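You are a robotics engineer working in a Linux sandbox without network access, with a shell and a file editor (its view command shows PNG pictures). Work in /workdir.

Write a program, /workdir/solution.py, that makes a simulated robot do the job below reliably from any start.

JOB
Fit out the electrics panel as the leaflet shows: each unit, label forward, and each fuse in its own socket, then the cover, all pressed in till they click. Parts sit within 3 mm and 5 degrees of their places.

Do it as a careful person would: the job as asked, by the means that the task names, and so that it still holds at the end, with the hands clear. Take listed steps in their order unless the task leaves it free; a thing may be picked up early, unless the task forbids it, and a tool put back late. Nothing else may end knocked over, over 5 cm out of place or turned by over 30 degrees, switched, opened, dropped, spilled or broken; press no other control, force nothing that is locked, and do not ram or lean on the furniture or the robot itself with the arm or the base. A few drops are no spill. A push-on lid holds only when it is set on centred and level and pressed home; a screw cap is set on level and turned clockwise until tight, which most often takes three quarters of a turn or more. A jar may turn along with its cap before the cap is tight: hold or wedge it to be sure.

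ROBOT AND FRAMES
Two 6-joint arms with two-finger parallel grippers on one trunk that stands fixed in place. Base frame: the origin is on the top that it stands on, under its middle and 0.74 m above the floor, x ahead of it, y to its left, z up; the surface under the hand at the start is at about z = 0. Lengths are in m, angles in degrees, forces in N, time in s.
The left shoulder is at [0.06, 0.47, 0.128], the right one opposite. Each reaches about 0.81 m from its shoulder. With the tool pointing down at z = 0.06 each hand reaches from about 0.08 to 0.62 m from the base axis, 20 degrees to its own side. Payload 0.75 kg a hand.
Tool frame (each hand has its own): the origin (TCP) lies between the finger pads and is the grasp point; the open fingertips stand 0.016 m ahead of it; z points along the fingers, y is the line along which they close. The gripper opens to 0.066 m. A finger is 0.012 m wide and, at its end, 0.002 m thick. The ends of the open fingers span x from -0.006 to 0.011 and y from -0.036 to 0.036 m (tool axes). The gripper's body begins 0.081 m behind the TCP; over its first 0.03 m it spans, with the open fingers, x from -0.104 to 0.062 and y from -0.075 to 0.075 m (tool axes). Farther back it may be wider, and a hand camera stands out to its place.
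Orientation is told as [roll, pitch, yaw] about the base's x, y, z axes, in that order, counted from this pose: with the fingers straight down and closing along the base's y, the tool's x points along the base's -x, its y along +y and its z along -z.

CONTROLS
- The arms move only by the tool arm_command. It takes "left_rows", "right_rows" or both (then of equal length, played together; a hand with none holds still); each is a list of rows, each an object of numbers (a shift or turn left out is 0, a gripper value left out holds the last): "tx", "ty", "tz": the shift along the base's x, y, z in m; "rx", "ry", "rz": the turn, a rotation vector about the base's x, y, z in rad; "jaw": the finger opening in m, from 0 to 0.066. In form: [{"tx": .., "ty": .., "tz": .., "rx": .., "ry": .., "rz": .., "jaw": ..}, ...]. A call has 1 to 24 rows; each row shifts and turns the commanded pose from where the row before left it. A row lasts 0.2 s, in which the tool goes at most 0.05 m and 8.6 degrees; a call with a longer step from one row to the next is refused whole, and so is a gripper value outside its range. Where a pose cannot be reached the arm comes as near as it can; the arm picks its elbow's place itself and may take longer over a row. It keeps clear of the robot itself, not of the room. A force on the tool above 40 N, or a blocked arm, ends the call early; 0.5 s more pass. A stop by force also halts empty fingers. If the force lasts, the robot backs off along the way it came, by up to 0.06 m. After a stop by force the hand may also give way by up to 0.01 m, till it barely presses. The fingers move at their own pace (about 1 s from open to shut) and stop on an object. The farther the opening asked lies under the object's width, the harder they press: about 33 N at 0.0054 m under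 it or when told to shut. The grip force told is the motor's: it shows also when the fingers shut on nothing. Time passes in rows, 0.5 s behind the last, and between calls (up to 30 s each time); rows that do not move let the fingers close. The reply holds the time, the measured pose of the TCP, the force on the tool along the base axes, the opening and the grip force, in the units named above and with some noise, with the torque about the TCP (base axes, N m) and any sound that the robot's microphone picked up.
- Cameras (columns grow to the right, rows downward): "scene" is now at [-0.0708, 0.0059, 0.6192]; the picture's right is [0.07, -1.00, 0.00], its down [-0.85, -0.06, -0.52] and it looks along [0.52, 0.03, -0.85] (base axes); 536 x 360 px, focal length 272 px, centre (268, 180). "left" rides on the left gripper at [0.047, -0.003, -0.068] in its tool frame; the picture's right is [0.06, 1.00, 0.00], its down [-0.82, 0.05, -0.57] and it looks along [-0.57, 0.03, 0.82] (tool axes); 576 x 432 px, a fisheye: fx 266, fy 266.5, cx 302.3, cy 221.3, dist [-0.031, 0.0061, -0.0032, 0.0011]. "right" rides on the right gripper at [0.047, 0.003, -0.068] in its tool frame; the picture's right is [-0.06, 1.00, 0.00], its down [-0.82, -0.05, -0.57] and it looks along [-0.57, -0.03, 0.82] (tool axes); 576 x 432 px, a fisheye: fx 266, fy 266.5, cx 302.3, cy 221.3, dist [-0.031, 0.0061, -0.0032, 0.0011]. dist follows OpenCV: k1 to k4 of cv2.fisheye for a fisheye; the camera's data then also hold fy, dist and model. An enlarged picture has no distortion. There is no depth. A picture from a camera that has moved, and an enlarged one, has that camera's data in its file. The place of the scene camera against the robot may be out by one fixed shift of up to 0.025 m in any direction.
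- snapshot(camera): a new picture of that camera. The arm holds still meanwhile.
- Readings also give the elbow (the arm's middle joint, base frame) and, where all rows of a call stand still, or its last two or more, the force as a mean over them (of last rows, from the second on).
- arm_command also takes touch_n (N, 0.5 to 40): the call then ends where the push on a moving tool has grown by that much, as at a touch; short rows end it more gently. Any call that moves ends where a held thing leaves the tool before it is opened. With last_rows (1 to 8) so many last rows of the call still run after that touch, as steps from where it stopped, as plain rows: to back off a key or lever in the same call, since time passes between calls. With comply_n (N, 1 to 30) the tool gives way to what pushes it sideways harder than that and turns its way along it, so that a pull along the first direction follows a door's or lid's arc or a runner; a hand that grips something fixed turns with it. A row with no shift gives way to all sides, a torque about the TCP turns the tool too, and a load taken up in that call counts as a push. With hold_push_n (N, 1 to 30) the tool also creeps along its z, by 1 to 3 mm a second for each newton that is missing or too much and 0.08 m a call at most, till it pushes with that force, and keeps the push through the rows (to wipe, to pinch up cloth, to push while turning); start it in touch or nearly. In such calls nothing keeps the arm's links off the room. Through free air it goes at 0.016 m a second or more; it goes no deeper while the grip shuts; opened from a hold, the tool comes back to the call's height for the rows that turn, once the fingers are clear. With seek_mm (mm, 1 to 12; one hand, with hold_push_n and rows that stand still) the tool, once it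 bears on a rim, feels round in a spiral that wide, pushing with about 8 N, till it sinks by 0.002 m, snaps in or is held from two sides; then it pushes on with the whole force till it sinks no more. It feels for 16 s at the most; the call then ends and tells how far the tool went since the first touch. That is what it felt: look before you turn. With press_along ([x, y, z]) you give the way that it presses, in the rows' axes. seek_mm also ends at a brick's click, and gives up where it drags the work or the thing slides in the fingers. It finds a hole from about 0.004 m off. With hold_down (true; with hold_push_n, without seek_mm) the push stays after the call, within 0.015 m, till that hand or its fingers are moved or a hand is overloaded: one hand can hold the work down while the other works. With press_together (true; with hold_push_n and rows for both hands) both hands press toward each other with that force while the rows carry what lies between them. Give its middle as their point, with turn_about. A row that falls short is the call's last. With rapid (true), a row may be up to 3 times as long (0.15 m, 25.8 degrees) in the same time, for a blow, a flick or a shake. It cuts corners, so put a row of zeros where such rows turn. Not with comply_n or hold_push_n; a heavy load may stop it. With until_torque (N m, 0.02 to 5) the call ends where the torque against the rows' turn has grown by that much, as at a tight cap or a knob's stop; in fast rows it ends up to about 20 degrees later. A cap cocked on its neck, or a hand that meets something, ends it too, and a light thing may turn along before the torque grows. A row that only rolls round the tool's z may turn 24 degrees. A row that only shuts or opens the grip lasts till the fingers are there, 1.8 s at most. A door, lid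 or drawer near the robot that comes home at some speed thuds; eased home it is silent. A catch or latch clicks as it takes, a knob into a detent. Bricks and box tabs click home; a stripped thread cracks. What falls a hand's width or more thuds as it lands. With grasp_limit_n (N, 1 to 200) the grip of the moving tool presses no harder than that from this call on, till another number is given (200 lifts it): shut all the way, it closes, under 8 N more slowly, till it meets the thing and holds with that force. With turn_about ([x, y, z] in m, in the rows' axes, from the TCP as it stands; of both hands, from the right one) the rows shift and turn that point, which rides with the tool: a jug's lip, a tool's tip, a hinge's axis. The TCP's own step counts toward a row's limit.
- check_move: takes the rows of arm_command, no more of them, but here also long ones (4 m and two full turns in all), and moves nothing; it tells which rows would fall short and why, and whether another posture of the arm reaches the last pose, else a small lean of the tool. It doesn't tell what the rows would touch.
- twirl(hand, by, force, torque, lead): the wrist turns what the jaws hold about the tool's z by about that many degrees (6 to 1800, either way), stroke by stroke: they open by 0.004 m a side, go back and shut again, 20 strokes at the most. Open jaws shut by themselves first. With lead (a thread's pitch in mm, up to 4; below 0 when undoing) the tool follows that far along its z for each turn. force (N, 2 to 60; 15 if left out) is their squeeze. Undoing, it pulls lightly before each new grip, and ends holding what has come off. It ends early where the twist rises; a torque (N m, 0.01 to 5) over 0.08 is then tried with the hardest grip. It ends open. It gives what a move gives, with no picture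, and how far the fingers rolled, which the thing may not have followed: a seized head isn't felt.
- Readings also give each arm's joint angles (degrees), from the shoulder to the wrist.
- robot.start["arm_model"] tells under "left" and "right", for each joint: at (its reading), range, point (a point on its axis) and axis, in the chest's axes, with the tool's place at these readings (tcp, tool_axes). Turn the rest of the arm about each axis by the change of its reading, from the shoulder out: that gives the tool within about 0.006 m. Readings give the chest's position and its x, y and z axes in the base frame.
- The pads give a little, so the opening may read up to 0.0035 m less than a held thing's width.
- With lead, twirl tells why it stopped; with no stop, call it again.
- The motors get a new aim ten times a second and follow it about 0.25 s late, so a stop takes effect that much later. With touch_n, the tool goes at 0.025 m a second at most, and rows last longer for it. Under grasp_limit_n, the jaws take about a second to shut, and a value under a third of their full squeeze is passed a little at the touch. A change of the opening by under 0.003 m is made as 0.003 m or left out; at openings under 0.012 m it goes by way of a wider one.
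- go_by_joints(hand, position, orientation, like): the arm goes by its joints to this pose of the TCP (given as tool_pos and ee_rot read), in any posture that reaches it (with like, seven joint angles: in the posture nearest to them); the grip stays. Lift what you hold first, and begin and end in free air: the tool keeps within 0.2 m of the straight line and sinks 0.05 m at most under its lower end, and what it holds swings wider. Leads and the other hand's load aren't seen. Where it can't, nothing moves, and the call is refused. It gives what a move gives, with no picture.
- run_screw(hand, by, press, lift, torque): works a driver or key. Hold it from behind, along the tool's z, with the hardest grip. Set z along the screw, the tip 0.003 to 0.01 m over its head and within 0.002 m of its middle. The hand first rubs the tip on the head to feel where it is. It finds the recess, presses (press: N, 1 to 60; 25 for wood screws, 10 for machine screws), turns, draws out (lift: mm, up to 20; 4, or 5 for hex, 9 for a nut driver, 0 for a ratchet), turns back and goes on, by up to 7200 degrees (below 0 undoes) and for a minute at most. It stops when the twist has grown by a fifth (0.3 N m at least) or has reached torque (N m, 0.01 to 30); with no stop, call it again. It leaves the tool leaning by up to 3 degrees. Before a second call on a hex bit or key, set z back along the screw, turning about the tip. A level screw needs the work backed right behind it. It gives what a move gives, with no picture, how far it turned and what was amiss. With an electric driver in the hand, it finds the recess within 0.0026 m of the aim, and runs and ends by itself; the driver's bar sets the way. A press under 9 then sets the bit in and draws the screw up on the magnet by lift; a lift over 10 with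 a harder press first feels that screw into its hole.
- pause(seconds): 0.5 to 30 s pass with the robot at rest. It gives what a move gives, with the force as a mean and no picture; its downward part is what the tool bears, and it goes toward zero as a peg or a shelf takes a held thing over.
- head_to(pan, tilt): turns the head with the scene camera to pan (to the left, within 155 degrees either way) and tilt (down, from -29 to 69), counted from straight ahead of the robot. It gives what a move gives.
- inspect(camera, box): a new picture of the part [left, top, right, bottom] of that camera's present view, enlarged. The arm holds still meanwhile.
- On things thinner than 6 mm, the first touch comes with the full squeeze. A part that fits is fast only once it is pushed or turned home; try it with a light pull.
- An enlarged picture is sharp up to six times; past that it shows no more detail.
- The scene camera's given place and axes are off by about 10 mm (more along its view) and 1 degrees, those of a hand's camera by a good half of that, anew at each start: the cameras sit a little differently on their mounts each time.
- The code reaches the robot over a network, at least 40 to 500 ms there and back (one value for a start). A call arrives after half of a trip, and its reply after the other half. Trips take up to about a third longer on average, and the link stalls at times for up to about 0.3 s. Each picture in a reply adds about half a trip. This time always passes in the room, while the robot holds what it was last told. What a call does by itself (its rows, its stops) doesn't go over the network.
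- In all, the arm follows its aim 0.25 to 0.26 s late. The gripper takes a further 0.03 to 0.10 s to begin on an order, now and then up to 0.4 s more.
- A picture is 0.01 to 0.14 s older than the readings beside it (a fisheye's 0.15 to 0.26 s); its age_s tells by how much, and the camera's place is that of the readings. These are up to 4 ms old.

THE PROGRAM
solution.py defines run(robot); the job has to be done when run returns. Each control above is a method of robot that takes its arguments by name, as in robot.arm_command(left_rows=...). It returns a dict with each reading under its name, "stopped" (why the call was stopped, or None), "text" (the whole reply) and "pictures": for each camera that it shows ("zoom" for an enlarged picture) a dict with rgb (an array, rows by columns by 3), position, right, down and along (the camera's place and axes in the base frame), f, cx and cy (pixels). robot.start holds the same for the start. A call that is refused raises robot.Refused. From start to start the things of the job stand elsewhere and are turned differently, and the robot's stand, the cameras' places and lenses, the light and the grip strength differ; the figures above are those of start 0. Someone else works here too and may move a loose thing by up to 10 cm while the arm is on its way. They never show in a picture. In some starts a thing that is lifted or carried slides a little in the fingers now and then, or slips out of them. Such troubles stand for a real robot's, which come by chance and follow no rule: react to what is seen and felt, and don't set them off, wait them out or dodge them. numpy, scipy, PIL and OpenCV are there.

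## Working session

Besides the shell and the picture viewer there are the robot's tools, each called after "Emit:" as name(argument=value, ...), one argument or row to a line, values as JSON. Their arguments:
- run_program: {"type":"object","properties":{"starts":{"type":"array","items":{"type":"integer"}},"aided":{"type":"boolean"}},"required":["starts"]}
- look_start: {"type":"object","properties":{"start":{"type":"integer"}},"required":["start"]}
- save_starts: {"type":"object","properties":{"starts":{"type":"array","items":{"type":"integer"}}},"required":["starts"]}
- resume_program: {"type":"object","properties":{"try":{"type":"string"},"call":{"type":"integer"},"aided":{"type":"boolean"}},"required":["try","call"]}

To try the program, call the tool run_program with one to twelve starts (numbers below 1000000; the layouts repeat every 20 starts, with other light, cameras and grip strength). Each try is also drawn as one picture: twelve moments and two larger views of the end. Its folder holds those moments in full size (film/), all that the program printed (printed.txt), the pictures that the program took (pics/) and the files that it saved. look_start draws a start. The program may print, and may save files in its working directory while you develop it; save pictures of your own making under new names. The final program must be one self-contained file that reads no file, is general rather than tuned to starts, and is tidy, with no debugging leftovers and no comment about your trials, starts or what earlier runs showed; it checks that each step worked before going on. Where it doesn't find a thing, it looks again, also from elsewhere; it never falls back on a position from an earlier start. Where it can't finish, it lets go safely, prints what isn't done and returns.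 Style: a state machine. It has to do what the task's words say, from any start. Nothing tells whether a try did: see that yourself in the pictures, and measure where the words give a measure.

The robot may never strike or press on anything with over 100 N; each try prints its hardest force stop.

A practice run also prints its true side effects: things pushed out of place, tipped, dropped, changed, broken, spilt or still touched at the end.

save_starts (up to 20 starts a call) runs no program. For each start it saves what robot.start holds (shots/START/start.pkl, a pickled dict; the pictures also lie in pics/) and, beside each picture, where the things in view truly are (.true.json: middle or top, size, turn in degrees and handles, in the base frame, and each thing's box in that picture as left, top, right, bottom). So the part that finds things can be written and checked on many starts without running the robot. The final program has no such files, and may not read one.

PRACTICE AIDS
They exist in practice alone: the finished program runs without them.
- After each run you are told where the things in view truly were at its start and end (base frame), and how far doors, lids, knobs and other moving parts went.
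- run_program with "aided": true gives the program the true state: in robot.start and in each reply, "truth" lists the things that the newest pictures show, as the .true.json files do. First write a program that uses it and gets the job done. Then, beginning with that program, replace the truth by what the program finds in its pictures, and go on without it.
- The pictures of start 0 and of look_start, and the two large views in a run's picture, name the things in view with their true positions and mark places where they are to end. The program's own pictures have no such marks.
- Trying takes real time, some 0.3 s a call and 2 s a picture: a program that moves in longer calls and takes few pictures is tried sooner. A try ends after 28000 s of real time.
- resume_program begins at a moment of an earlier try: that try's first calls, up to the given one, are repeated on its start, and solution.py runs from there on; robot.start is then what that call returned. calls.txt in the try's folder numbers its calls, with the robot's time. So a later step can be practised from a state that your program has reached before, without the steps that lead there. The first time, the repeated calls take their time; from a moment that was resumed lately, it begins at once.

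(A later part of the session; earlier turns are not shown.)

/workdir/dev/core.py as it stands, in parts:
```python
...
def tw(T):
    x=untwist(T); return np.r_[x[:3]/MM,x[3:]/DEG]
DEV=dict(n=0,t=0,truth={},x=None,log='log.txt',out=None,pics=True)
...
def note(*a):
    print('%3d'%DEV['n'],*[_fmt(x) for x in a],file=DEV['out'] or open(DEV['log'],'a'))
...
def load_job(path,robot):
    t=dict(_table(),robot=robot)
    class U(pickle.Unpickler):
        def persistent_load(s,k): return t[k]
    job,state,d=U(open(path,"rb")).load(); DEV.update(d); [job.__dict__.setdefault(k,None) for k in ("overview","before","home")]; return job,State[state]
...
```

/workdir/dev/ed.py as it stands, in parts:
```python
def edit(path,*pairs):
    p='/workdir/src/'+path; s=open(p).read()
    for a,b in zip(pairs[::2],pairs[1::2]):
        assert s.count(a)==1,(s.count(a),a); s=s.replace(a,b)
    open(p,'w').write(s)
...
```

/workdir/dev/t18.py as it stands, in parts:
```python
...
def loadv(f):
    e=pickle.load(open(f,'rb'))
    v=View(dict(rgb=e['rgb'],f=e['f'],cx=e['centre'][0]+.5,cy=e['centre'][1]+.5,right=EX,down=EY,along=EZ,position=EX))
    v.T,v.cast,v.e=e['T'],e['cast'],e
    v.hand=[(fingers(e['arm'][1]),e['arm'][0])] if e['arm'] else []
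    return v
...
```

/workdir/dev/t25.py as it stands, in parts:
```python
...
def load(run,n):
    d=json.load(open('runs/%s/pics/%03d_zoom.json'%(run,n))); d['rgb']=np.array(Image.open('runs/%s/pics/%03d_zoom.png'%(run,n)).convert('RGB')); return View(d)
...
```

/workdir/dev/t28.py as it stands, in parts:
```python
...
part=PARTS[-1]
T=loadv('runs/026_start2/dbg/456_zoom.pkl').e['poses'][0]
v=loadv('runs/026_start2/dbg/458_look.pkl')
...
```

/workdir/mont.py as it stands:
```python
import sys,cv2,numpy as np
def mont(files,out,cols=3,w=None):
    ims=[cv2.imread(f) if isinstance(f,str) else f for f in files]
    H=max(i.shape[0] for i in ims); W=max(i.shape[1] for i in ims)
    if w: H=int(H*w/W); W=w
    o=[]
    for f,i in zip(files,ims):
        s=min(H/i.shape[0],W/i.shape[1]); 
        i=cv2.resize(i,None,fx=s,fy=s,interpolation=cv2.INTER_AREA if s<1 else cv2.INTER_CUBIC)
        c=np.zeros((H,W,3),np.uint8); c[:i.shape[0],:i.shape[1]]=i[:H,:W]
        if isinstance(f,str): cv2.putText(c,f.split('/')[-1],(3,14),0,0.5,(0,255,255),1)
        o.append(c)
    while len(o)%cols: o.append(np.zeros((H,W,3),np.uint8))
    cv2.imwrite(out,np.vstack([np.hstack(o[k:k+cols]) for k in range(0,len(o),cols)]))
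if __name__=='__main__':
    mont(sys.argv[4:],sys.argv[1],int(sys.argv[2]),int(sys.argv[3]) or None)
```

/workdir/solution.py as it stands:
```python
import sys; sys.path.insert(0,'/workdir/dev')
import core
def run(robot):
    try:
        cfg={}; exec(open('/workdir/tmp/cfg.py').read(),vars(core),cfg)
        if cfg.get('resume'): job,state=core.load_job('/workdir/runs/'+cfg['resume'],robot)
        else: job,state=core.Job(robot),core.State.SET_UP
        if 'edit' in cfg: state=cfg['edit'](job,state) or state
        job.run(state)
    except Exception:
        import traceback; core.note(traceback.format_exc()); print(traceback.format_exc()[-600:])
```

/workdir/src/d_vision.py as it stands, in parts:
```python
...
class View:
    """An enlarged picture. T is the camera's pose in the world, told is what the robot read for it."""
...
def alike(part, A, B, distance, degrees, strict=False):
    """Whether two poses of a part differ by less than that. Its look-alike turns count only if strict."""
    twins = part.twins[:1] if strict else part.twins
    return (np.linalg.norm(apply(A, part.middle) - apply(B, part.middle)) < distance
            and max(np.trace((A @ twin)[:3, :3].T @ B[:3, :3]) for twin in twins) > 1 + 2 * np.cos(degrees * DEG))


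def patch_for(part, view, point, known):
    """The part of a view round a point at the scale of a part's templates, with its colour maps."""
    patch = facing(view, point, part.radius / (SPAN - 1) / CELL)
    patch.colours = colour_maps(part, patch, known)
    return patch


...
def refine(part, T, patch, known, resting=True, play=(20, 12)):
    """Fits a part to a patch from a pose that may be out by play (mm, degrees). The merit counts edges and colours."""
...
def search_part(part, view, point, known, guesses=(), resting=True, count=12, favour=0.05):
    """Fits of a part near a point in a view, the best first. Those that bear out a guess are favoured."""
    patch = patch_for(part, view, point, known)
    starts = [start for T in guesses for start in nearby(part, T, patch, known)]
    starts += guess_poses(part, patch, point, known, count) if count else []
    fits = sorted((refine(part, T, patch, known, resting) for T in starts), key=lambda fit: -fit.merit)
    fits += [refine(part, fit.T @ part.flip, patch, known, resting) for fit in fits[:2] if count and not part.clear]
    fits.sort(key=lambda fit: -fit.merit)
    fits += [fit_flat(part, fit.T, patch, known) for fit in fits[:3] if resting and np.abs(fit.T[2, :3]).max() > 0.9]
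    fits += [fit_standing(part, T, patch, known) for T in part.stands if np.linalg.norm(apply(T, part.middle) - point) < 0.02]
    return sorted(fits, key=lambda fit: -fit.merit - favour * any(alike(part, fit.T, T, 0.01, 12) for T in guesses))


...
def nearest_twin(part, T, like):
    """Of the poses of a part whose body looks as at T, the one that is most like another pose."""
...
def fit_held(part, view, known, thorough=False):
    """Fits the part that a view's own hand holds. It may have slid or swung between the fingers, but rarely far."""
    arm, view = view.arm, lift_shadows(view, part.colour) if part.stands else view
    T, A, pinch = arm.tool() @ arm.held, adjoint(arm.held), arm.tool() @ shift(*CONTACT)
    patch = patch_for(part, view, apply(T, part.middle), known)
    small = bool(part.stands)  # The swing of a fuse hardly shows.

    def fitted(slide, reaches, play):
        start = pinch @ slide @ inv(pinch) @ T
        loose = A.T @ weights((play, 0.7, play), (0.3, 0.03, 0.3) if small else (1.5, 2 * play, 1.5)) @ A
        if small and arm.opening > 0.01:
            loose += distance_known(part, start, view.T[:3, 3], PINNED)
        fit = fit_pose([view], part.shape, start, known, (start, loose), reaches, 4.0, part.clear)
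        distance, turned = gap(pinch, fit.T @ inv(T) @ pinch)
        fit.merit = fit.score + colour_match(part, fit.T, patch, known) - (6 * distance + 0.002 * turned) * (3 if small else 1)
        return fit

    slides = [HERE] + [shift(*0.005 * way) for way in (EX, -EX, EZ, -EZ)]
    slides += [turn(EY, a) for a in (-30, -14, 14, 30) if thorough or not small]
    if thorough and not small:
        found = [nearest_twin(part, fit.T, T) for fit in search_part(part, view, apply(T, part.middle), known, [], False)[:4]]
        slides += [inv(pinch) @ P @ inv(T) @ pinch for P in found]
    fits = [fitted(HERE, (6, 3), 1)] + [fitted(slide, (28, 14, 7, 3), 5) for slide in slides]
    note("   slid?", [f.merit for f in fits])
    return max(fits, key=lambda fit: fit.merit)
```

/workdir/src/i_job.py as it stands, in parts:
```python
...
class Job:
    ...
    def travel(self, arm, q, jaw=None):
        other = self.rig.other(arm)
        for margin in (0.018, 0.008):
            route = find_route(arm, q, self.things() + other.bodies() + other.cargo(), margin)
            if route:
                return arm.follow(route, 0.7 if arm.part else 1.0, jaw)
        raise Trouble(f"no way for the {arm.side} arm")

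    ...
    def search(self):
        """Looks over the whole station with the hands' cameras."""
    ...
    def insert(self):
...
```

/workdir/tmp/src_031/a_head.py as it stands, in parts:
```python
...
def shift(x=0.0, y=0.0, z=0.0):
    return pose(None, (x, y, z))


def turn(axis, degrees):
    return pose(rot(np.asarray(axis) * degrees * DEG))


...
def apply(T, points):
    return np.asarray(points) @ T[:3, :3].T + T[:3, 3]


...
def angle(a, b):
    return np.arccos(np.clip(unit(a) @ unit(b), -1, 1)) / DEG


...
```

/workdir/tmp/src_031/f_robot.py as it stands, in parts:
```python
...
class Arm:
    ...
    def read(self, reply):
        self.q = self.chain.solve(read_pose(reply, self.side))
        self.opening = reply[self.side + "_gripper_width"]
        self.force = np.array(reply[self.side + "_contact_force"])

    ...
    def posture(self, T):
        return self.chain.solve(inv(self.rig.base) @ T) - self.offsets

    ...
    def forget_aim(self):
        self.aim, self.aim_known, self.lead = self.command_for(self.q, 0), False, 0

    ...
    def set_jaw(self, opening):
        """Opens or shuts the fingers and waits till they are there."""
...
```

```bash
cd /workdir; cut -c1-200 runs/032_start302/log.txt | grep -v "slid?"
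```

```text
454 ===== INSERT fuse cover 0 real 0
458 hold right 0.46 0.57 752.60 33.90 [0.49 0.20 0.92 0.13 -1.77 -0.02]
458    truth  fuse cover est-true [-0.72 0.02 -1.57] tilt 1.5/17 yaw -0.0/-90 true-seat [0.50 0.00 36]
459 seat 0.79 459.60 [-0.42 0.23 -0.03 0.11 0.14 0.07]
459 align [0.11 -0.46 34 -1.62 -0.15 -0.07]
461 hold right 0.50 0.54 761.80 33.90 [0.07 -0.17 0.12 -0.30 -0.06 0.07]
461    truth  fuse cover est-true [-0.66 0.08 -1.77] tilt 0.4/17 yaw -0.2/-90 true-seat [0.50 1.00 17]
462 seat 0.81 443.60 [0.25 0.94 0.07 0.21 -0.05 0.04]
462 align [-0.33 0.25 15 0.04 -0.31 -0.27]
463    creep 0 [0.38 0.30 -3.76] [0.30 -0.05 -2.81]
464    creep 1 [0.28 0.24 -1.75] [0.47 0.16 -3.63]
465    creep 2 [-0.13 -0.42 -0.93] [0.27 -0.27 -4.16]
466    creep 0 [-0.02 -0.87 -6.30] [0.34 -0.95 -10]
467    TEXT stopped in row 2 (right hand): it sank and bears again, or is held from two sides; the commanded pose is now the measured one
467    sought [-1.00 -2.80 -1.00] (the right tool went since the first touch: [0.0045, -0.0014, -0.0092])
467    in? False [5.29 0.81 0.41 3.02 -1.78 -0.52]
468    truth  fuse cover est-true [0.66 1.07 -6.54] tilt 3.7/0 yaw -0.5/-90 true-seat [4.50 0.00 7.00]
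468 TROUBLE the fuse cover missed its socket
468 ===== RECOVER fuse cover 843.90 real 32
470 ===== INSPECT fuse cover 847.60 real 34
472 hold right 0.64 1.03 812.70 32.80 [0.91 0.11 -7.29 1.63 -2.68 -0.17]
472    truth  fuse cover est-true [0.22 -0.01 0.61] tilt 9.1/9 yaw 32.5/-57 true-seat [-90 35 79]
472 plan fuse cover 0.61 1 0.00 0.61 [0.00] ((right [0.04 0.11 -0.99] [1.00 -0.00 0.04] [0.12 1.77 16]))
472 plan fuse cover 6.95 46 0.00 0.63 [0.00 0.28 0.28] ((right [-0.04 -0.11 -0.99] [-1.00 0.00 0.04] [-0.12 -1.77 16]) (left [0.00 -0.87 0.50] [1.00 0.00 0.00] [0.00 9.00 6.50]) (right [0.00 -0.00 -1.
472 ===== INSERT fuse cover 850.60 real 41
474 hold right 0.65 0.76 747.20 32.80 [0.12 -0.05 0.28 -0.10 -0.53 0.02]
474    truth  fuse cover est-true [0.25 -0.31 -0.11] tilt 0.5/0 yaw -0.3/-90 true-seat [-0.50 1.00 37]
475 seat 0.82 451.60 [0.07 -0.07 0.13 0.03 0.13 0.02]
475 align [-0.39 0.68 37 -0.50 -0.21 -0.33]
477 hold right 0.64 0.72 752.60 32.80 [0.14 0.03 0.27 0.10 -0.68 -0.03]
477    truth  fuse cover est-true [0.20 -0.43 -0.20] tilt 0.8/0 yaw 0.0/-90 true-seat [-1.50 -1.00 17]
478 seat 0.81 448.60 [-0.49 -0.08 -0.31 0.05 0.17 -0.02]
478 align [-0.92 -1.49 17 -0.77 0.13 0.04]
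479    creep -1 [-0.18 -0.24 -0.28] [0.60 0.47 -0.23]
480    creep 0 [-0.34 -1.08 -1.51] [0.31 -0.49 -1.74]
481    creep 1 [-0.12 -0.81 0.21] [0.34 -1.01 -1.16]
482    creep 0 [-0.33 -0.55 -1.28] [0.00 -1.51 -2.44]
483    creep 1 [0.23 0.45 1.41] [0.24 -0.93 -0.68]
484    push [0.00 0.00 0.00] [-0.30 1.10 -0.30] 0.00
485    push [-0.11 0.01 0.01] [0.00 -1.20 0.20] 0.10
486    push [-0.12 0.01 -0.19] [-1.30 -1.30 3.20] 0.16
487    push [-0.21 0.11 -0.19] [1.90 4.50 8.50] 0.16
488    push [-0.22 0.11 -0.30] [0.20 3.70 9.50] 0.19
489    push [-0.31 -0.09 -0.29] [-0.80 -1.90 5.70] 0.16
490    push [-0.31 0.01 -0.39] [0.40 2.30 13] 0.16
491    push [-0.31 0.01 -0.49] [0.30 -0.50 14] 0.16
492    push [-0.31 0.21 -0.29] [0.50 1.00 16] 0.16
493    TEXT heard: snap
493    push [-0.11 0.70 -1.39] [0.50 2.60 18] 0.16
494    in? True [0.07 0.04 0.49 -0.55 0.22 0.14]
495    truth  fuse cover est-true [0.17 0.07 0.18] tilt 0.6/0 yaw 0.1/-90 true-seat [-0.50 0.00 0.00]
497 ===== CHECK fuse cover 880.00 real 74
499 check fuse cover 0.79 456.20 [-0.16 0.13 -0.59 0.47 0.74 0.46]
499    truth  fuse cover est-true [0.50 0.03 -0.59] tilt 0.9/0 yaw 0.5/-90 true-seat [-0.50 0.00 0.00]
499 ===== CHOOSE fuse cover 884.70 real 77
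499 ===== FINISH fuse cover 884.70 real 77
```

```bash
cd /workdir/runs/031_start302; python ../../mont.py /workdir/tmp/m.png 3 480 dbg/438_zoom.jpg dbg/441_look.jpg dbg/443_look.jpg dbg/454_hold.jpg dbg/458_hold.jpg ../032_start302/dbg/474_hold.jpg; grep -E "^4(54|58|61|64) +slid" log.txt
```

```text
454    slid? (1.02 1.04 0.91 1.00 1.08 0.97 0.78 1.09 1.01 0.67)
458    slid? (0.58 0.58 0.50 0.57 0.59 0.50 0.38 0.40 0.49 0.21)
461    slid? (0.58 0.58 0.44 0.54 0.58 0.51 0.41 0.50 0.49 0.33)
464    slid? (0.54 0.54 0.48 0.50 0.53 0.51 0.35 0.47 0.41 0.25)
```

View /workdir/tmp/m.png

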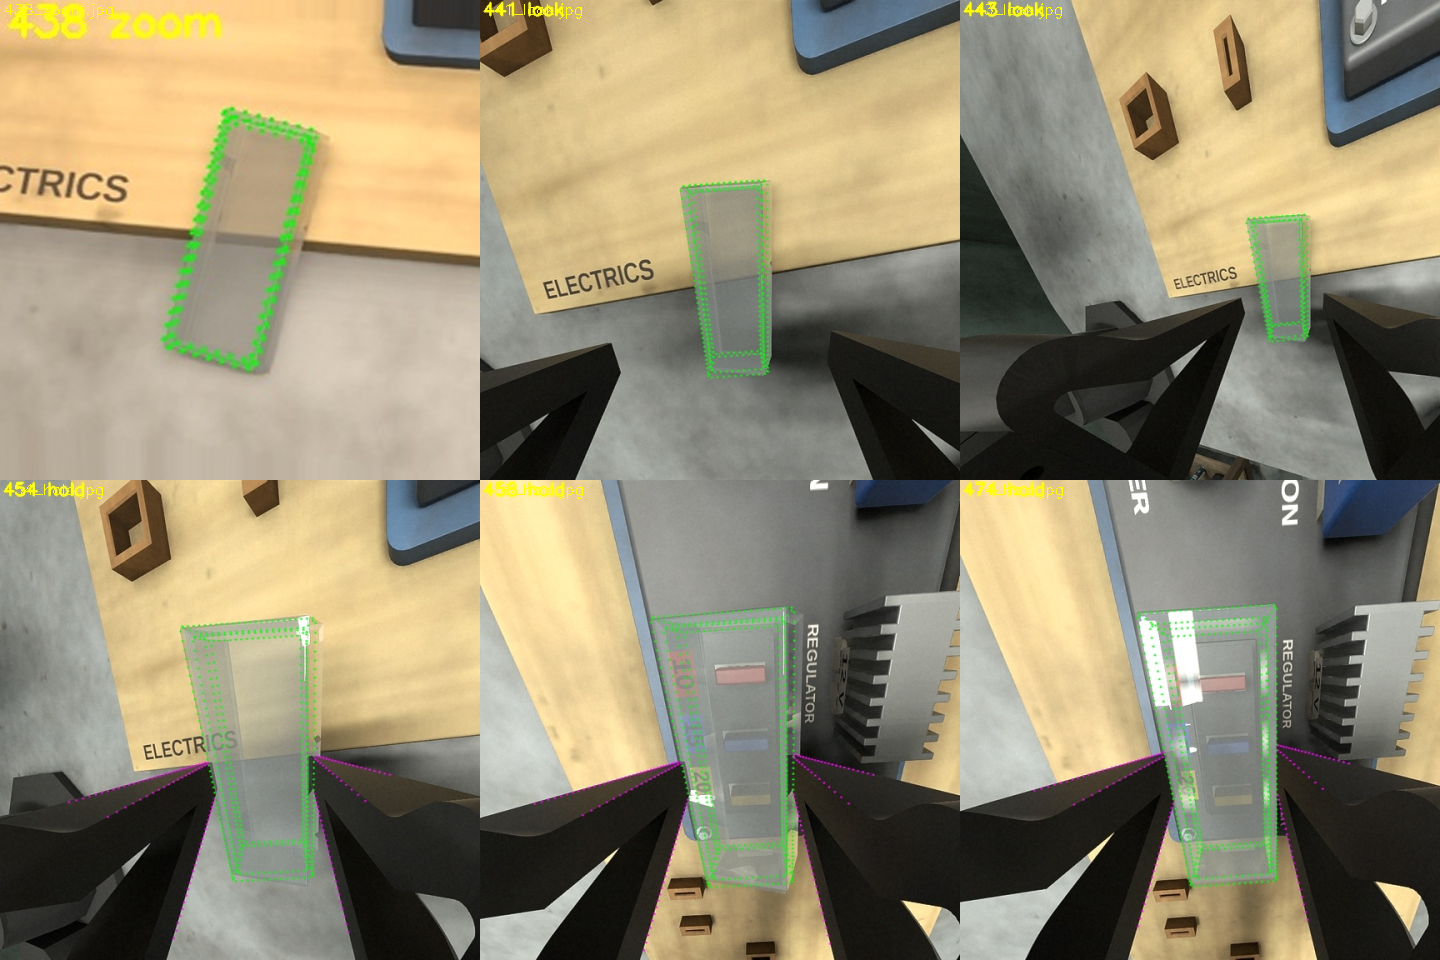

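```bash
cd /workdir; python - <<'E'
import glob,re
rows=[]
for f in sorted(glob.glob('runs/02[5-9]_start*/log.txt')+glob.glob('runs/03[01]_start*/log.txt')):
    L=open(f).read().split('\n'); out=[]
    for a,b in zip(L,L[1:]):
        m=re.search(r'truth +fuse cover est-true \[(.*?)\] tilt ([\d.]+)/(\d+)',b)
        if m:
            e=[float(x) for x in m[1].split()]; t,T=float(m[2]),int(m[3]); kind=a.split()[1]
            if max(map(abs,e))<12 and kind in('look','hold','zoom'):
                d=min(abs(t-T),abs(180-t-T)); out.append('%s%s'%(kind[0],'%.0f'%d)+('(%d)'%T if d>4 else ''))
    g=[l.split()[3] for a,l in zip(L,L[1:]) if ' grasp ' in l and l.split()[4] in('33.00','24.00')and 'cover' in ' '.join(x for x in L[:L.index(l)] if '=====' in x)[-60:]]
    print(f[5:-8],' '.join(out)[:150],g)
E
```

```text
025_start11 z0 []
025_start15 z0 z0 l3 l4(18) h2 h4(5) h4 ['33.10']
025_start16 z0 z1 l5(0) l4(0) h0 h1 h0 ['33.20']
025_start17 z24(0) z24(0) z23(0) z24(0) z24(0) z23(0) l6(0) l7(0) l8(0) z5(0) l6(0) l6(0) h2 h1 h0 h1 h1 ['33.60', '33.00']
025_start3 z0 []
025_start6 z48(0) z48(0) l1 l4(0) l5(0) h1 h0 h0 ['32.80']
026_start11 z0 z0 l0 l0 h0 h0 l0 l1 h0 h0 h1 ['19.50', '32.40']
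026_start13 z1 z0 l1 l2 h0 h0 h0 ['32.40']
026_start2 z5(17) z6(17) z5(17) z5(17) l1 l0 l1 h1 h1 l6(67) l5(67) h0 h1 l1 l0 h0 h1 h0 h0 h1 l1 l1 h0 h0 l30(122) z1 l0 l2 h1 h0 h0 h1 h1 l3 l0 h1 h0 h1 h0 ['32.60', '36.40', '32.30', '32.30', '32.60']
026_start3 z2 z2 l2 l1 h0 h0 h0 ['32.70']
026_start5 z1 z1 l1 l2 h0 h0 h1 ['32.80']
026_start7 z1 z2 l1 l0 h1 h0 h0 ['32.40']
026_start8 z1 z1 l2 l1 h0 h0 h0 ['32.60']
027_start0 z1 z1 z1 z1 z1 z1 z1 z1 z1 z1 z1 z1 z1 z1 z1 z1 z1 []
027_start10 z10(18) []
027_start12 z0 []
027_start14 z2 []
027_start18 z1 []
027_start19 z1 z0 l0 l0 h0 ['32.20', '0.00']
027_start9 z1 z1 l0 l0 h0 h0 h1 ['32.40']
029_start0  []
029_start10  []
029_start12  []
029_start15  []
029_start18  []
029_start3  []
029_start6  []
030_start1 z0 z0 z0 l0 l4(0) h4(0) h0 h0 ['33.00']
030_start11 z0 z0 l0 l0 h0 h0 l0 l0 h0 h1 h1 ['21.00', '32.70']
030_start13 z1 z0 l1 l2 z0 l2 l2 h0 h0 h0 ['32.40', '32.60']
030_start16 z1 z1 l2 l1 h0 h1 h0 ['32.50']
030_start2 z8(17) z9(17) z8(17) z3 z4 l1 l0 l0 h0 h0 h0 ['32.60']
030_start4 z0 z0 l1 l0 h0 h0 h1 ['32.30']
030_start8 z1 z1 l1 l2 h0 h0 h0 ['32.60']
031_start300 z1 z1 l1 l2 h0 l1 l0 l1 h0 h0 h0 ['32.60', '32.60']
031_start301 z0 z0 l4 l1 h1 h0 h0 ['32.60']
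031_start302 z7(17) z4 l8(17) l14(17) h12(19) h17(17) h15(16) h15(16) z9(9) ['35.50']
031_start303 z2 z2 l1 l1 h0 h1 h0 ['32.50']
031_start304 z0 z0 l0 l0 h0 h0 h0 ['32.60']
031_start305 z0 z0 l2 l0 h0 h1 h1 ['32.60']
031_start306 z1 z1 l4 l0 h0 h0 h0 ['32.50']
```

```bash
cd /workdir; cat dev/t18.py | head -30; cat dev/t21.py | head -50; python - <<'E'
import pickle
d=pickle.load(open('/workdir/runs/031_start302/dbg/441_look.pkl','rb')); print(d['truth']['fuse cover'])
E
```

```text
from core import *
def loadv(f):
    e=pickle.load(open(f,'rb'))
    v=View(dict(rgb=e['rgb'],f=e['f'],cx=e['centre'][0]+.5,cy=e['centre'][1]+.5,right=EX,down=EY,along=EZ,position=EX))
    v.T,v.cast,v.e=e['T'],e['cast'],e
    v.hand=[(fingers(e['arm'][1]),e['arm'][0])] if e['arm'] else []
    return v
if __name__=='__main__':
  DEV['out']=sys.stdout
  part=PARTS[4]
  for n in (595,597,608,619):
    v=loadv('runs/014_start0/dbg/%d_look.pkl'%n); t=time.time()
    fits=search_part(part,v,apply(STANDS[0],part.middle),FIXTURES+v.hand,[STANDS[0]])
    print(n,time.time()-t)
    for f in fits[:4]: print('   %.2f %.2f'%(f.merit,f.score),tw(inv(STANDS[0])@nearest_twin(part,f.T,STANDS[0])))
# holds under slides
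from t18 import *
import glob,io
from multiprocessing import Pool
cv2.setNumThreads(1)
class A: pass
def one(f):
    DEV['out']=io.StringIO(); v=loadv(f); e=v.e; n=int(f.split('/')[-1][:3]); T=e['poses'][0]
    x=e['x']; tr={k:t for k,t in e['truth'].items() if t['n']>=n-1}
    c=[(np.linalg.norm(np.array(tr[p.name]['centre'])-(x,0,0)-apply(T,p.middle)),k) for k,p in enumerate(PARTS) if p.name in tr]
    part=PARTS[min(c)[1]]; t=tr[part.name]; tool=e['arm'][0]
    a=v.arm=A();
    if part.stands and '018' in f:
        r=pickle.load(open(f[:-12]+('167' if n<300 else '377')+'_hold.pkl','rb')); T=tool@inv(r['arm'][0])@r['poses'][0]
    a.tool=lambda:tool; pinch=tool@shift(*CONTACT); out=[]; rs=np.random.default_rng(n); t0=time.time()
    for k in range(4):
        d=rs.normal(0,1,3)*(3*MM,3*MM,7*DEG*(k>2))*(k>0)
        a.held=inv(tool)@pinch@twist([d[0],0,d[1],0,d[2],0])@inv(pinch)@T
        fit=fit_held(part,v,FIXTURES+v.hand)
        err=apply(fit.T,part.middle)-(np.array(t['centre'])-(x,0,0))
        out.append('%.2f %4.1f %4.1f %5.1f'%(fit.merit,np.hypot(*err[:2])/MM,err[2]/MM,angle(fit.T[:3,2],EZ)-t['tilt']))
    return '%s %-8s %.1fs | '%(f[5:8]+f[-13:-9],part.name[:8],(time.time()-t0)/4)+' | '.join(out)
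fs=[f for g in sys.argv[2:] for f in sorted(glob.glob('runs/%s_*/dbg/*_hold.pkl'%g))][::int(sys.argv[1])]
with Pool(2) as P: print('\n'.join(P.map(one,fs,1)))
{'name': 'fuse cover', 'centre': [0.148, 0.148, 0.025], 'size': [0.085, 0.033, 0.024], 'yaw': 170.0, 'tilt': 17, 'foot_top_z': [0.0, 0.05], 'n': 441}
```

```bash
cd /workdir; export OMP_NUM_THREADS=1 OPENBLAS_NUM_THREADS=1; cat > dev/t47.py <<'E'
# resting cover: pose errors
from t18 import *
import glob,io,core
from multiprocessing import Pool
cv2.setNumThreads(1)
part=PARTS[7]
def truth(e,n):
    t=e['truth'].get('fuse cover')
    if not t or t['n']<n-1 or not e['x']: return None
    c=np.array(t['centre'])-(e['x'],0,0)
    if c[2]>0.03 or np.linalg.norm(apply(e['poses'][0],part.middle)-c)>0.012: return None
    R=turn(EZ,t['yaw']+90)
    if t['tilt']:
        if t['tilt']>30: return None
        out=np.array([np.sign(c[0]),0,0]) if abs(c[0])-0.14>abs(c[1])-0.3 else np.array([0,np.sign(c[1]),0])
        R=turn(np.cross(EZ,out),t['tilt'])@R
    return shift(*c)@R@shift(*-part.middle),t['tilt']
def cases():
    out=[]
    for f in sorted(glob.glob('runs/02[5-7]_start*/dbg/*.pkl')+glob.glob('runs/03[01]_start*/dbg/*.pkl')):
        if f.endswith(('look.pkl','zoom.pkl')):
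            e=pickle.load(open(f,'rb')); t=truth(e,int(f.split('/')[-1].split('_')[0]))
            if t and sum(o[0].split('/dbg')[0]==f.split('/dbg')[0] and o[0][-8:]==f[-8:] for o in out)<2: out.append((f,)+t)
    return out
def err(T,P):
    return gap(nearest_twin(part,T,P),P)[1],np.linalg.norm(apply(T,part.middle)-apply(P,part.middle))/MM
def one(c):
    f,P,tilt=c; DEV['out']=io.StringIO(); v=loadv(f); known=FIXTURES+v.hand
    fits=search_part(part,v,apply(P,part.middle)+0.002,known)
    patch=patch_for(part,v,apply(P,part.middle),known)
    t=refine(part,P,patch,known); 
    return f[5:].replace('start','').replace('/dbg',''),tilt,err(fits[0].T,P),fits[0].merit,fits[0].score,err(t.T,P),t.merit,t.score
if __name__=='__main__':
    if not os.path.exists('tmp/cover_cases.pkl'): pickle.dump(cases(),open('tmp/cover_cases.pkl','wb'))
    cs=pickle.load(open('tmp/cover_cases.pkl','rb'))
    with Pool(2) as Pl: R=Pl.map(one,cs,1)
    for r in R:
        if len(sys.argv)>1 and r[2][0]>float(sys.argv[1]): print('%-24s %2d best %5.1f° %4.1fmm %.2f %.2f | from truth %4.1f° %4.1fmm %.2f %.2f'%(r[0],r[1],*r[2],r[3],r[4],*r[5],r[6],r[7]))
    for kind in ('zoom','look'):
        for tl in (0,1):
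            a=np.array([(r[2][0],r[5][0],r[3]) for r in R if kind in r[0] and bool(r[1])==tl]); print(kind,tl,len(a),'best median %.1f p90 %.1f >5: %d >10: %d | truth-start median %.1f >5: %d | merit min %.2f med %.2f'%(np.median(a[:,0]),np.percentile(a[:,0],90),(a[:,0]>5).sum(),(a[:,0]>10).sum(),np.median(a[:,1]),(a[:,1]>5).sum(),a[:,2].min(),np.median(a[:,2])))
E
time python dev/t47.py 4
```

```text
025_15/048_zoom.pkl      18 best   9.7°  5.2mm 1.27 0.57 | from truth  2.1°  1.8mm 1.25 0.54
025_15/408_zoom.pkl      18 best   9.7°  5.5mm 1.25 0.56 | from truth  2.3°  1.9mm 1.24 0.54
026_2/051_zoom.pkl       17 best  12.0°  2.2mm 1.28 0.54 | from truth  6.2°  1.5mm 1.29 0.55
026_2/393_zoom.pkl       17 best  12.4°  3.5mm 1.29 0.56 | from truth  6.2°  1.5mm 1.29 0.53
027_10/048_zoom.pkl      18 best  19.2°  4.3mm 1.19 0.55 | from truth  2.3°  1.0mm 1.17 0.53
027_14/235_zoom.pkl      14 best   4.6°  3.5mm 1.30 0.57 | from truth  6.5°  4.7mm 1.30 0.57
030_1/605_look.pkl        0 best   4.2°  0.7mm 1.56 0.69 | from truth  4.2°  0.7mm 1.56 0.69
030_2/051_zoom.pkl       17 best  12.0°  2.2mm 1.27 0.54 | from truth  6.3°  1.5mm 1.28 0.53
030_2/414_zoom.pkl       17 best  12.4°  3.3mm 1.28 0.57 | from truth  6.1°  1.6mm 1.30 0.54
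031_300/054_zoom.pkl      0 best  98.6° 35.3mm 1.01 0.49 | from truth  1.3°  3.5mm 1.21 0.62
031_300/428_zoom.pkl      0 best  32.3° 14.0mm 0.98 0.36 | from truth  1.2°  4.1mm 1.20 0.62
031_301/048_zoom.pkl      0 best  19.8°  5.3mm 1.50 0.60 | from truth  0.3°  2.4mm 1.47 0.63
031_301/464_look.pkl      0 best   9.6°  2.0mm 1.62 0.74 | from truth  3.6°  0.5mm 1.60 0.74
031_302/051_zoom.pkl     17 best  14.3°  3.1mm 1.24 0.60 | from truth  0.8°  2.8mm 1.17 0.58
031_302/438_zoom.pkl     17 best  13.9°  3.9mm 1.23 0.60 | from truth  3.9°  3.7mm 1.22 0.58
031_305/416_look.pkl     21 best   4.4°  1.7mm 1.17 0.51 | from truth  2.2°  1.1mm 1.17 0.51
031_305/418_look.pkl     21 best   4.3°  1.0mm 1.13 0.52 | from truth  0.6°  1.0mm 1.10 0.49
zoom 0 39 best median 0.7 p90 2.1 >5: 3 >10: 3 | truth-start median 1.1 >5: 0 | merit min 0.98 med 1.33
zoom 1 19 best median 4.6 p90 14.0 >5: 9 >10: 7 | truth-start median 2.3 >5: 5 | merit min 1.08 med 1.25
look 0 34 best median 0.8 p90 1.6 >5: 1 >10: 0 | truth-start median 1.5 >5: 2 | merit min 1.17 med 1.44
look 1 16 best median 1.6 p90 4.1 >5: 0 >10: 0 | truth-start median 1.6 >5: 2 | merit min 1.13 med 1.28
real	0m51.413s
user	1m30.645s
sys	0m1.665s
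```

```bash
cd /workdir; export OMP_NUM_THREADS=1 OPENBLAS_NUM_THREADS=1; cat > dev/t48.py <<'E'
from t47 import *
DEV['out']=io.StringIO()
for n in ('438_zoom','441_look','443_look'):
    f='runs/031_start302/dbg/%s.pkl'%n; v=loadv(f); P,_=truth(v.e,int(n[:3])); known=FIXTURES+v.hand
    fits=search_part(part,v,apply(P,part.middle),known,[v.e['poses'][0]],True,12,0)
    print(n,'logged',np.array(err(v.e['poses'][0],P)))
    for x in fits[:8]: print('   %.2f %.2f n=%d'%(x.merit,x.score,x.count),np.array(err(x.T,P)))
E
python dev/t48.py
```

```text
438_zoom logged [14.2   3.17]
   1.24 0.59 n=316 [14.3   3.15]
   1.24 0.59 n=316 [14.3   3.15]
   1.23 0.59 n=315 [15.2   2.79]
   1.21 0.60 n=316 [13.77  2.98]
   1.21 0.45 n=184 [80.13 31.51]
   1.20 0.58 n=326 [2.2  6.99]
   1.20 0.57 n=310 [19.49  6.33]
   1.20 0.59 n=317 [13.96  3.  ]
441_look logged [16.36  4.63]
   1.28 0.70 n=329 [0.72 1.83]
   1.25 0.65 n=330 [16.37  4.64]
   1.25 0.65 n=330 [16.37  4.62]
   1.23 0.64 n=328 [16.46  4.12]
   1.21 0.61 n=332 [22.55  6.24]
   1.21 0.61 n=327 [6.18 2.63]
   1.10 0.54 n=333 [31.43 15.66]
   1.06 0.48 n=266 [16.4  2.8]
443_look logged [21.89  3.84]
   1.29 0.71 n=335 [1.63 2.01]
   1.26 0.70 n=332 [1.64 1.52]
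   1.21 0.62 n=327 [21.88  3.85]
   1.21 0.61 n=327 [21.89  3.89]
   1.18 0.59 n=329 [22.25  3.84]
   1.15 0.57 n=331 [21.94  4.22]
   1.13 0.56 n=340 [29.12  9.36]
   1.12 0.53 n=333 [84.12  7.1 ]
```

```bash
cd /workdir/dev; export OMP_NUM_THREADS=1 OPENBLAS_NUM_THREADS=1; python - <<'E'
from ed import *
edit('d_vision.py',
'''    slides += [turn(EY, a) for a in (-30, -14, 14, 30) if thorough or not small]
''','''    slides += [turn(EY, a) for a in (-30, -14, 14, 30) if thorough or not small] + [turn(EX, a) for a in (-14, 14) if not small]
''',
'''    return sorted(fits, key=lambda fit: -fit.merit - favour * any(alike(part, fit.T, T, 0.01, 12) for T in guesses))
''','''    return sorted(fits, key=lambda fit: -fit.merit - favour * any(alike(part, fit.T, T, 0.01, 30 if part.clear else 12) for T in guesses))
''')
E
cd ..; cat > dev/t49.py <<'E'
# holds with rolled starts
from t18 import *
import glob,io,core
from multiprocessing import Pool
cv2.setNumThreads(1)
class A: pass
def one(f):
    DEV['out']=io.StringIO(); v=loadv(f); e=v.e; n=int(f.split('/')[-1].split('_')[0]); T=e['poses'][0]
    x=e['x']; tr={k:t for k,t in e['truth'].items() if t['n']>=n-1}
    c=[(np.linalg.norm(np.array(tr[p.name]['centre'])-(x,0,0)-apply(T,p.middle)),k) for k,p in enumerate(PARTS) if p.name in tr]
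    if not c or min(c)[0]>0.01: return None
    part=PARTS[min(c)[1]]; t=tr[part.name]; tool=e['arm'][0]
    if part.stands: return None
    a=v.arm=A(); a.tool=lambda:tool; a.held=inv(tool)@T; a.opening=e['arm'][1]
    fit=fit_held(part,v,FIXTURES+v.hand)
    m=[float(s) for s in DEV['out'].getvalue().split('(')[-1].strip(')\n').split()]
    d=lambda P:min(abs(angle(P[:3,2],EZ)-t['tilt']),abs(180-angle(P[:3,2],EZ)-t['tilt']))
    return f[5:].replace('start','').replace('/dbg',''),part.name,max(m[:-2]),max(m[-2:]),d(T),d(fit.T),tw(inv(tool)@fit.T@inv(T)@tool)[3:]
fs=[f for g in sys.argv[1:] for f in sorted(glob.glob('runs/%s*/dbg/*_hold.pkl'%g))]
with Pool(2) as P: R=[r for r in P.map(one,fs,1) if r]
print(len(R))
for r in R:
    if abs(r[6][0])>2 or r[5]>3.5: print('%-22s %-18s old %.2f rolled %.2f | tilt err %.1f -> %.1f'%r[:6],r[6])
E
time python dev/t49.py 031 030_start1 025_start1 032
```

```text
395
031_301/313_hold.pkl   flasher relay      old 1.20 rolled 0.99 | tilt err 1.2 -> 1.2 [3.52 0.02 0.13]
031_302/290_hold.pkl   flasher relay      old 1.18 rolled 1.14 | tilt err 0.6 -> 0.5 [-3.77  0.01 -0.31]
031_302/454_hold.pkl   fuse cover         old 1.13 rolled 1.22 | tilt err 11.6 -> 0.2 [-16.47   0.25  -0.43]
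031_302/458_hold.pkl   fuse cover         old 0.58 rolled 0.57 | tilt err 16.7 -> 16.7 [ 0.01  0.   -0.01]
031_302/461_hold.pkl   fuse cover         old 0.59 rolled 0.52 | tilt err 14.6 -> 14.5 [-0.01 -0.03 -0.  ]
031_302/464_hold.pkl   fuse cover         old 0.56 rolled 0.65 | tilt err 15.2 -> 0.3 [-16.31   1.41  -0.44]
030_1/616_hold.pkl     fuse cover         old 1.20 rolled 0.97 | tilt err 4.3 -> 4.3 [ 0.02 -0.04  0.01]
025_15/423_hold.pkl    fuse cover         old 1.24 rolled 1.13 | tilt err 2.3 -> 0.0 [-4.27  0.84 -0.11]
025_15/425_hold.pkl    fuse cover         old 0.80 rolled 0.54 | tilt err 4.2 -> 0.3 [-4.12 -0.65 -0.03]
025_15/428_hold.pkl    fuse cover         old 0.76 rolled 0.64 | tilt err 3.8 -> 0.1 [-4.11 -0.36  0.04]
025_17/097_hold.pkl    ignition unit      old 0.62 rolled 0.49 | tilt err 3.6 -> 3.7 [0.45 0.04 0.05]
025_17/100_hold.pkl    ignition unit      old 0.59 rolled 0.63 | tilt err 1.8 -> 6.1 [9.77 0.51 0.02]
025_17/106_hold.pkl    ignition unit      old 0.54 rolled 0.57 | tilt err 3.7 -> 9.5 [13.23 -0.12  1.4 ]
025_17/293_hold.pkl    flasher relay      old 1.15 rolled 0.94 | tilt err 1.0 -> 1.0 [3.07 0.01 0.03]
025_17/477_hold.pkl    fuse cover         old 0.78 rolled 0.53 | tilt err 1.2 -> 0.2 [-2.3  -0.29 -0.18]
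032_302/458_hold.pkl   fuse cover         old 0.57 rolled 0.60 | tilt err 15.5 -> 4.1 [-12.87   2.12  -0.41]
032_302/461_hold.pkl   fuse cover         old 0.54 rolled 0.53 | tilt err 16.6 -> 16.6 [-0.07 -0.19  0.03]
real	2m52.631s
user	5m24.942s
sys	0m10.101s
```

```bash
cd /workdir/dev; python - <<'E'
from ed import *
edit('d_vision.py',
'''[turn(EX, a) for a in (-14, 14) if not small]''','''[turn(EX, a) for a in (-14, 14) if part.clear]''')
E
cd /workdir; cat > tmp/cfg.py <<'E'
resume='031_start302/ckpt/556.pkl'
def edit(job,state):
    View.before=None
    job.room.insert(len(FIXTURES),WALL)
E
```

```text
(no output)
```

Emit:
resume_program(
  try="031_start302",
  call=556,
  aided=true,
)

```text
start 302: the program ran to its end; ended at 1005 s after 42 calls; force stops 0; side effects: none; picture: runs/033_start302/film.png
truly, at the start (base frame, m): ignition unit middle [0.172, -0.153, 0.026], turned -92.0 degrees; voltage regulator middle [0.356, 0.313, 0.021], turned 1.0 degrees; starter relay middle [0.333, 0.227, 0.028], turned 97.0 degrees; flasher relay middle [0.376, -0.289, 0.029], turned 14.0 degrees; red fuse middle [0.214, -0.16, 0.029], turned -90.0 degrees; blue fuse middle [0.279, 0.165, 0.029], turned -90.0 degrees; yellow fuse middle [0.214, -0.205, 0.029], turned -90.0 degrees; fuse cover middle [0.149, 0.148, 0.025], turned 170.0 degrees; electrics panel middle [0.295, 0.0, 0.034], turned -90.0 degrees; electrics board middle [0.294, 0.0, 0.014], turned -90.0 degrees; electrics leaflet middle [0.564, 0.001, 0.133], turned -90.0 degrees
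truly, at the end (base frame, m): ignition unit middle [0.324, 0.062, 0.069], turned -90.0 degrees; voltage regulator middle [0.324, -0.014, 0.067], turned -90.0 degrees; starter relay middle [0.323, -0.074, 0.061], turned -90.0 degrees; flasher relay middle [0.268, 0.068, 0.063], turned -90.0 degrees; red fuse middle [0.272, -0.01, 0.055], turned -90.0 degrees; blue fuse middle [0.272, -0.036, 0.055], turned -90.0 degrees; yellow fuse middle [0.272, -0.062, 0.055], turned -90.0 degrees; fuse cover middle [0.272, -0.036, 0.057], turned -90.0 degrees
All parts are in.
```

```bash
cd /workdir; cut -c1-170 runs/033_start302/log.txt | grep -v "slid?\|creep\|push"; cat dev/cfg_drop.py | head -3; ls runs/031_start30[0-6]/ckpt | tr '\n' ' ' | cut -c1-100; for s in 300 301 303 304 305 306; do grep "===== INSERT fuse cover" runs/031_start$s/log.txt | head -1; done
```

```text
556 ===== FIND fuse cover 0 real 0
557 overview fuse cover (0.60)
558 zoom fuse cover 0.98 [-16 -36 64]
558    truth  fuse cover est-true [1.61 -0.47 1.98] tilt 0.9/9 yaw 0.4/-90 true-seat [4.50 0.00 5.00]
558 ===== PICK fuse cover 0 real 3
558 plan fuse cover 3.24 244 2.54 0.42 [0.28] ((right [0.00 0.26 -0.97] [1.00 0.00 0.00] [0.00 -9.00 18]))
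558 plan fuse cover 5.84 220 1.89 0.63 [3.32] ((right [0.00 -0.00 -1.00] [-1.00 0.00 0.00] [0.00 36 18]))
560 look right 0.68 0.62 [-1.01 -0.06 -3.08 -0.02 1.96 -0.22]
560    truth  fuse cover est-true [1.06 -0.53 -0.89] tilt 1.1/9 yaw 0.2/-90 true-seat [4.50 0.00 5.00]
562 look right 0.65 0.59 [1.00 0.22 0.81 -0.05 -2.37 0.12]
562    truth  fuse cover est-true [1.58 -0.30 -0.10] tilt 1.3/9 yaw 0.3/-90 true-seat [4.50 0.00 5.00]
572 grasp right 33.90 33.00 [0.44 -0.85 -0.04 -0.22 0.35 -0.31]
573 ===== INSPECT fuse cover 974.70 real 33
574 hold right 0.54 0.62 725.80 33.50 [-0.29 0.50 0.72 1.38 -0.22 0.32]
574    truth  fuse cover est-true [1.11 -0.17 -0.02] tilt 0.1/7 yaw 0.5/-89 true-seat [5.50 1.00 50]
574 plan fuse cover 0.15 1 0.00 0.15 [0.00] ((right [0.03 0.27 -0.96] [1.00 0.00 0.03] [-0.26 -8.38 18]))
574 plan fuse cover 4.77 23 0.00 0.63 [0.00 0.20 0.28] ((right [-0.03 -0.27 -0.96] [-1.00 -0.00 0.03] [0.26 8.38 18]) (left [0.00 1.00 0.00] [-1.00 0.00 0.00] [0.00 -9.00
574 ===== INSERT fuse cover 974.70 real 36
576 hold right 0.47 0.54 730.20 33.50 [-0.27 0.26 0.10 1.23 0.48 0.24]
576    truth  fuse cover est-true [1.13 -0.08 0.31] tilt 1.3/8 yaw 0.1/-90 true-seat [-1.50 -1.00 36]
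577 seat 0.82 512.20 [-0.45 -0.04 -0.23 0.06 0.04 0.03]
577 align [-0.21 -0.93 37 0.27 1.25 0.10]
579 hold right 0.57 0.60 728.50 33.50 [0.00 -0.22 0.29 -1.02 0.11 -0.20]
579    truth  fuse cover est-true [0.96 0.02 -0.25] tilt 0.9/6 yaw -0.1/-90 true-seat [-1.50 0.00 17]
580 seat 0.81 478.50 [-0.55 -0.20 -0.17 0.02 0.08 0.02]
580 align [0.18 0.24 17 0.09 -1.00 -0.08]
592    TEXT heard: snap
593    in? True [0.45 0.32 0.36 0.67 -1.40 0.16]
594    truth  fuse cover est-true [0.12 -0.02 0.19] tilt 1.5/0 yaw 0.2/-90 true-seat [-0.50 0.00 0.00]
596 ===== CHECK fuse cover 999.70 real 65
598 check fuse cover 0.73 457.60 [-0.13 0.04 0.04 0.01 -0.31 0.20]
598    truth  fuse cover est-true [0.30 0.04 0.04] tilt 0.3/0 yaw 0.2/-90 true-seat [-0.50 0.00 0.00]
598 ===== CHOOSE fuse cover 1004.60 real 68
598 ===== FINISH fuse cover 1004.60 real 68
def edit(job,state):
    seed=int(abs(sum(job.rig.robot.start['left_tool_pos']+job.rig.robot.start['right_tool_pos']))*1e4)+SEED
    rs=np.random.default_rng(seed); plan={}
runs/031_start300/ckpt: 000.pkl 035.pkl 054.pkl 068.pkl 069.pkl 087.pkl 088.pkl 116.pkl 118.pkl 121.
443 ===== INSERT fuse cover 778.30 real 1306
477 ===== INSERT fuse cover 892.60 real 1355
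469 ===== INSERT fuse cover 879.00 real 1375
407 ===== INSERT fuse cover 766.60 real 1228
429 ===== INSERT fuse cover 760.10 real 1239
452 ===== INSERT fuse cover 836.00 real 1405
```

```bash
cd /workdir; cat > dev/devsol.py <<'E'
import sys; sys.path.insert(0,'/workdir/dev')
import core
def run(robot):
    try:
        cfg={}; core.robot_start=robot.start; exec(open('/workdir/tmp/cfg.py').read(),vars(core),cfg)
        if cfg.get('resume'): job,state=core.load_job('/workdir/runs/'+cfg['resume'],robot)
        else: job,state=core.Job(robot),core.State.SET_UP
        if 'edit' in cfg: state=cfg['edit'](job,state) or state
        job.run(state)
    except Exception:
        import traceback; core.note(traceback.format_exc()); print(traceback.format_exc()[-600:])
E
cp dev/devsol.py solution.py
cat > dev/cfg_cover.py <<'E'
resume='031_start%s/ckpt/%d.pkl'%(os.getcwd()[-3:],{'300':443,'301':477,'303':469,'304':407,'305':429,'306':452}[os.getcwd()[-3:]])
def edit(job,state):
    View.before=None
    job.room.insert(len(FIXTURES),WALL)
    rs=np.random.default_rng(int(os.getcwd()[-3:])+SEED)
    arm=job.holder
    T=shift(*rs.uniform((-.02,-.05,0.02),(.04,.08,.06)))@job.part.seat@shift(z=0.05)@turn(EZ,rs.uniform(-40,40))@turn(EX,rs.uniform(-15,15))
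    job.travel(arm,arm.posture(T@inv(arm.held)))
    note('INJECT drop',T[:3,3]/MM)
    arm.set_jaw(arm.opening+0.012); arm.set_jaw(0); arm.forget_aim()
    return State.RECOVER
E
sed 's/SEED/0/' dev/cfg_cover.py > tmp/cfg.py
```

```text
(no output)
```

Emit:
resume_program(
  try="031_start300",
  call=443,
  aided=true,
)

```text
start 300: the program ran to its end; ended at 781 s after 1 calls; force stops 0; side effects: none; picture: runs/034_start300/film.png
truly, at the start (base frame, m): ignition unit middle [0.422, -0.261, 0.026], turned 123.0 degrees; voltage regulator middle [0.215, -0.098, 0.026], turned 97.0 degrees; starter relay middle [0.207, 0.067, 0.028], turned -159.0 degrees; flasher relay middle [0.282, -0.262, 0.029], turned 155.0 degrees; red fuse middle [0.264, -0.16, 0.029], turned -90.0 degrees; blue fuse middle [0.329, 0.165, 0.029], turned -90.0 degrees; yellow fuse middle [0.264, -0.205, 0.029], turned -90.0 degrees; fuse cover middle [0.241, 0.252, 0.026], turned -77.0 degrees; electrics panel middle [0.345, 0.0, 0.034], turned -90.0 degrees; electrics leaflet middle [0.611, -0.108, 0.133], turned -91.0 degrees; electrics board middle [0.344, 0.0, 0.014], turned -90.0 degrees
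truly, at the end (base frame, m): ignition unit middle [0.374, 0.062, 0.069], turned -90.0 degrees; voltage regulator middle [0.374, -0.014, 0.067], turned -90.0 degrees; starter relay middle [0.374, -0.074, 0.061], turned -90.0 degrees; flasher relay middle [0.318, 0.068, 0.063], turned -90.0 degrees; blue fuse middle [0.322, -0.036, 0.055], turned -89.0 degrees; fuse cover middle [0.29, 0.175, 0.026], turned -100.0 degrees; electrics panel middle [0.345, 0.0, 0.034], turned -90.0 degrees; electrics board middle [0.344, 0.0, 0.014], turned -90.0 degrees; electrics leaflet middle [0.611, -0.108, 0.133], turned -91.0 degrees
", line 60, in travel
    return arm.follow(route, 0.7 if arm.part else 1.0, jaw)
           ~~~~~~~~~~^^^^^^^^^^^^^^^^^^^^^^^^^^^^^^^^^^^^^^
  File "/workdir/src/f_robot.py", line 93, in follow
    self.send(aims + [aims[-1]] * 3 + [self.command_for(start, 0)], jaw)
    ~~~~~~~~~^^^^^^^^^^^^^^^^^^^^^^^^^^^^^^^^^^^^^^^^^^^^^^^^^^^^^^^^^^^
  File "/workdir/src/f_robot.py", line 82, in send
    raise Trouble(f"the {self.side} arm was stopped: {stopped}")
core.Trouble: the left arm was stopped: stopped in row 8 (left hand): the held thing left the tool; the commanded pose is now the measured one
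```

Emit:
resume_program(
  try="031_start304",
  call=407,
  aided=true,
)

```text
start 304: the program ran to its end; ended at 1629 s after 386 calls; force stops 0; side effects: none; picture: runs/035_start304/film.png
truly, at the start (base frame, m): ignition unit middle [0.274, -0.224, 0.042], turned 123.0 degrees; voltage regulator middle [0.417, 0.062, 0.026], turned -163.0 degrees; starter relay middle [0.282, 0.329, 0.014], turned 145.0 degrees; flasher relay middle [0.186, -0.055, 0.029], turned 171.0 degrees; red fuse middle [0.214, -0.16, 0.029], turned -90.0 degrees; blue fuse middle [0.279, 0.165, 0.029], turned -90.0 degrees; yellow fuse middle [0.214, -0.205, 0.029], turned -90.0 degrees; fuse cover middle [0.156, 0.197, 0.026], turned -107.0 degrees; electrics panel middle [0.295, 0.0, 0.034], turned -90.0 degrees; electrics board middle [0.294, 0.0, 0.014], turned -90.0 degrees; electrics leaflet middle [0.577, 0.027, 0.133], turned -90.0 degrees
truly, at the end (base frame, m): ignition unit middle [0.324, 0.063, 0.069], turned -90.0 degrees; voltage regulator middle [0.324, -0.013, 0.067], turned -90.0 degrees; starter relay middle [0.324, -0.073, 0.061], turned -90.0 degrees; flasher relay middle [0.267, 0.069, 0.065], turned -90.0 degrees; red fuse middle [0.272, -0.009, 0.055], turned -90.0 degrees; blue fuse middle [0.273, -0.035, 0.055], turned -90.0 degrees; yellow fuse middle [0.273, -0.061, 0.055], turned -90.0 degrees; fuse cover middle [0.285, 0.039, 0.082], turned -120.0 degrees
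pick: the fuse cover isn't where it seemed to be
pick: the fuse cover isn't where it seemed to be
pick: the fuse cover isn't where it seemed to be
pick: the fuse cover isn't where it seemed to be
pick: the fuse cover isn't where it seemed to be
pick: the fuse cover isn't where it seemed to be
pick: something is in the way of the right hand
pick: the fuse cover isn't where it seemed to be
pick: the fuse cover isn't where it seemed to be
pick: the fuse cover isn't where it was
pick: the fuse cover isn't where it was
pick: the fingers missed the fuse cover
pick: the fuse cover isn't where it seemed to be
pick: the fingers missed the fuse cover
pick: the fuse cover isn't where it seemed to be
pick: the fuse cover isn't where it was
Not done: fuse cover
```

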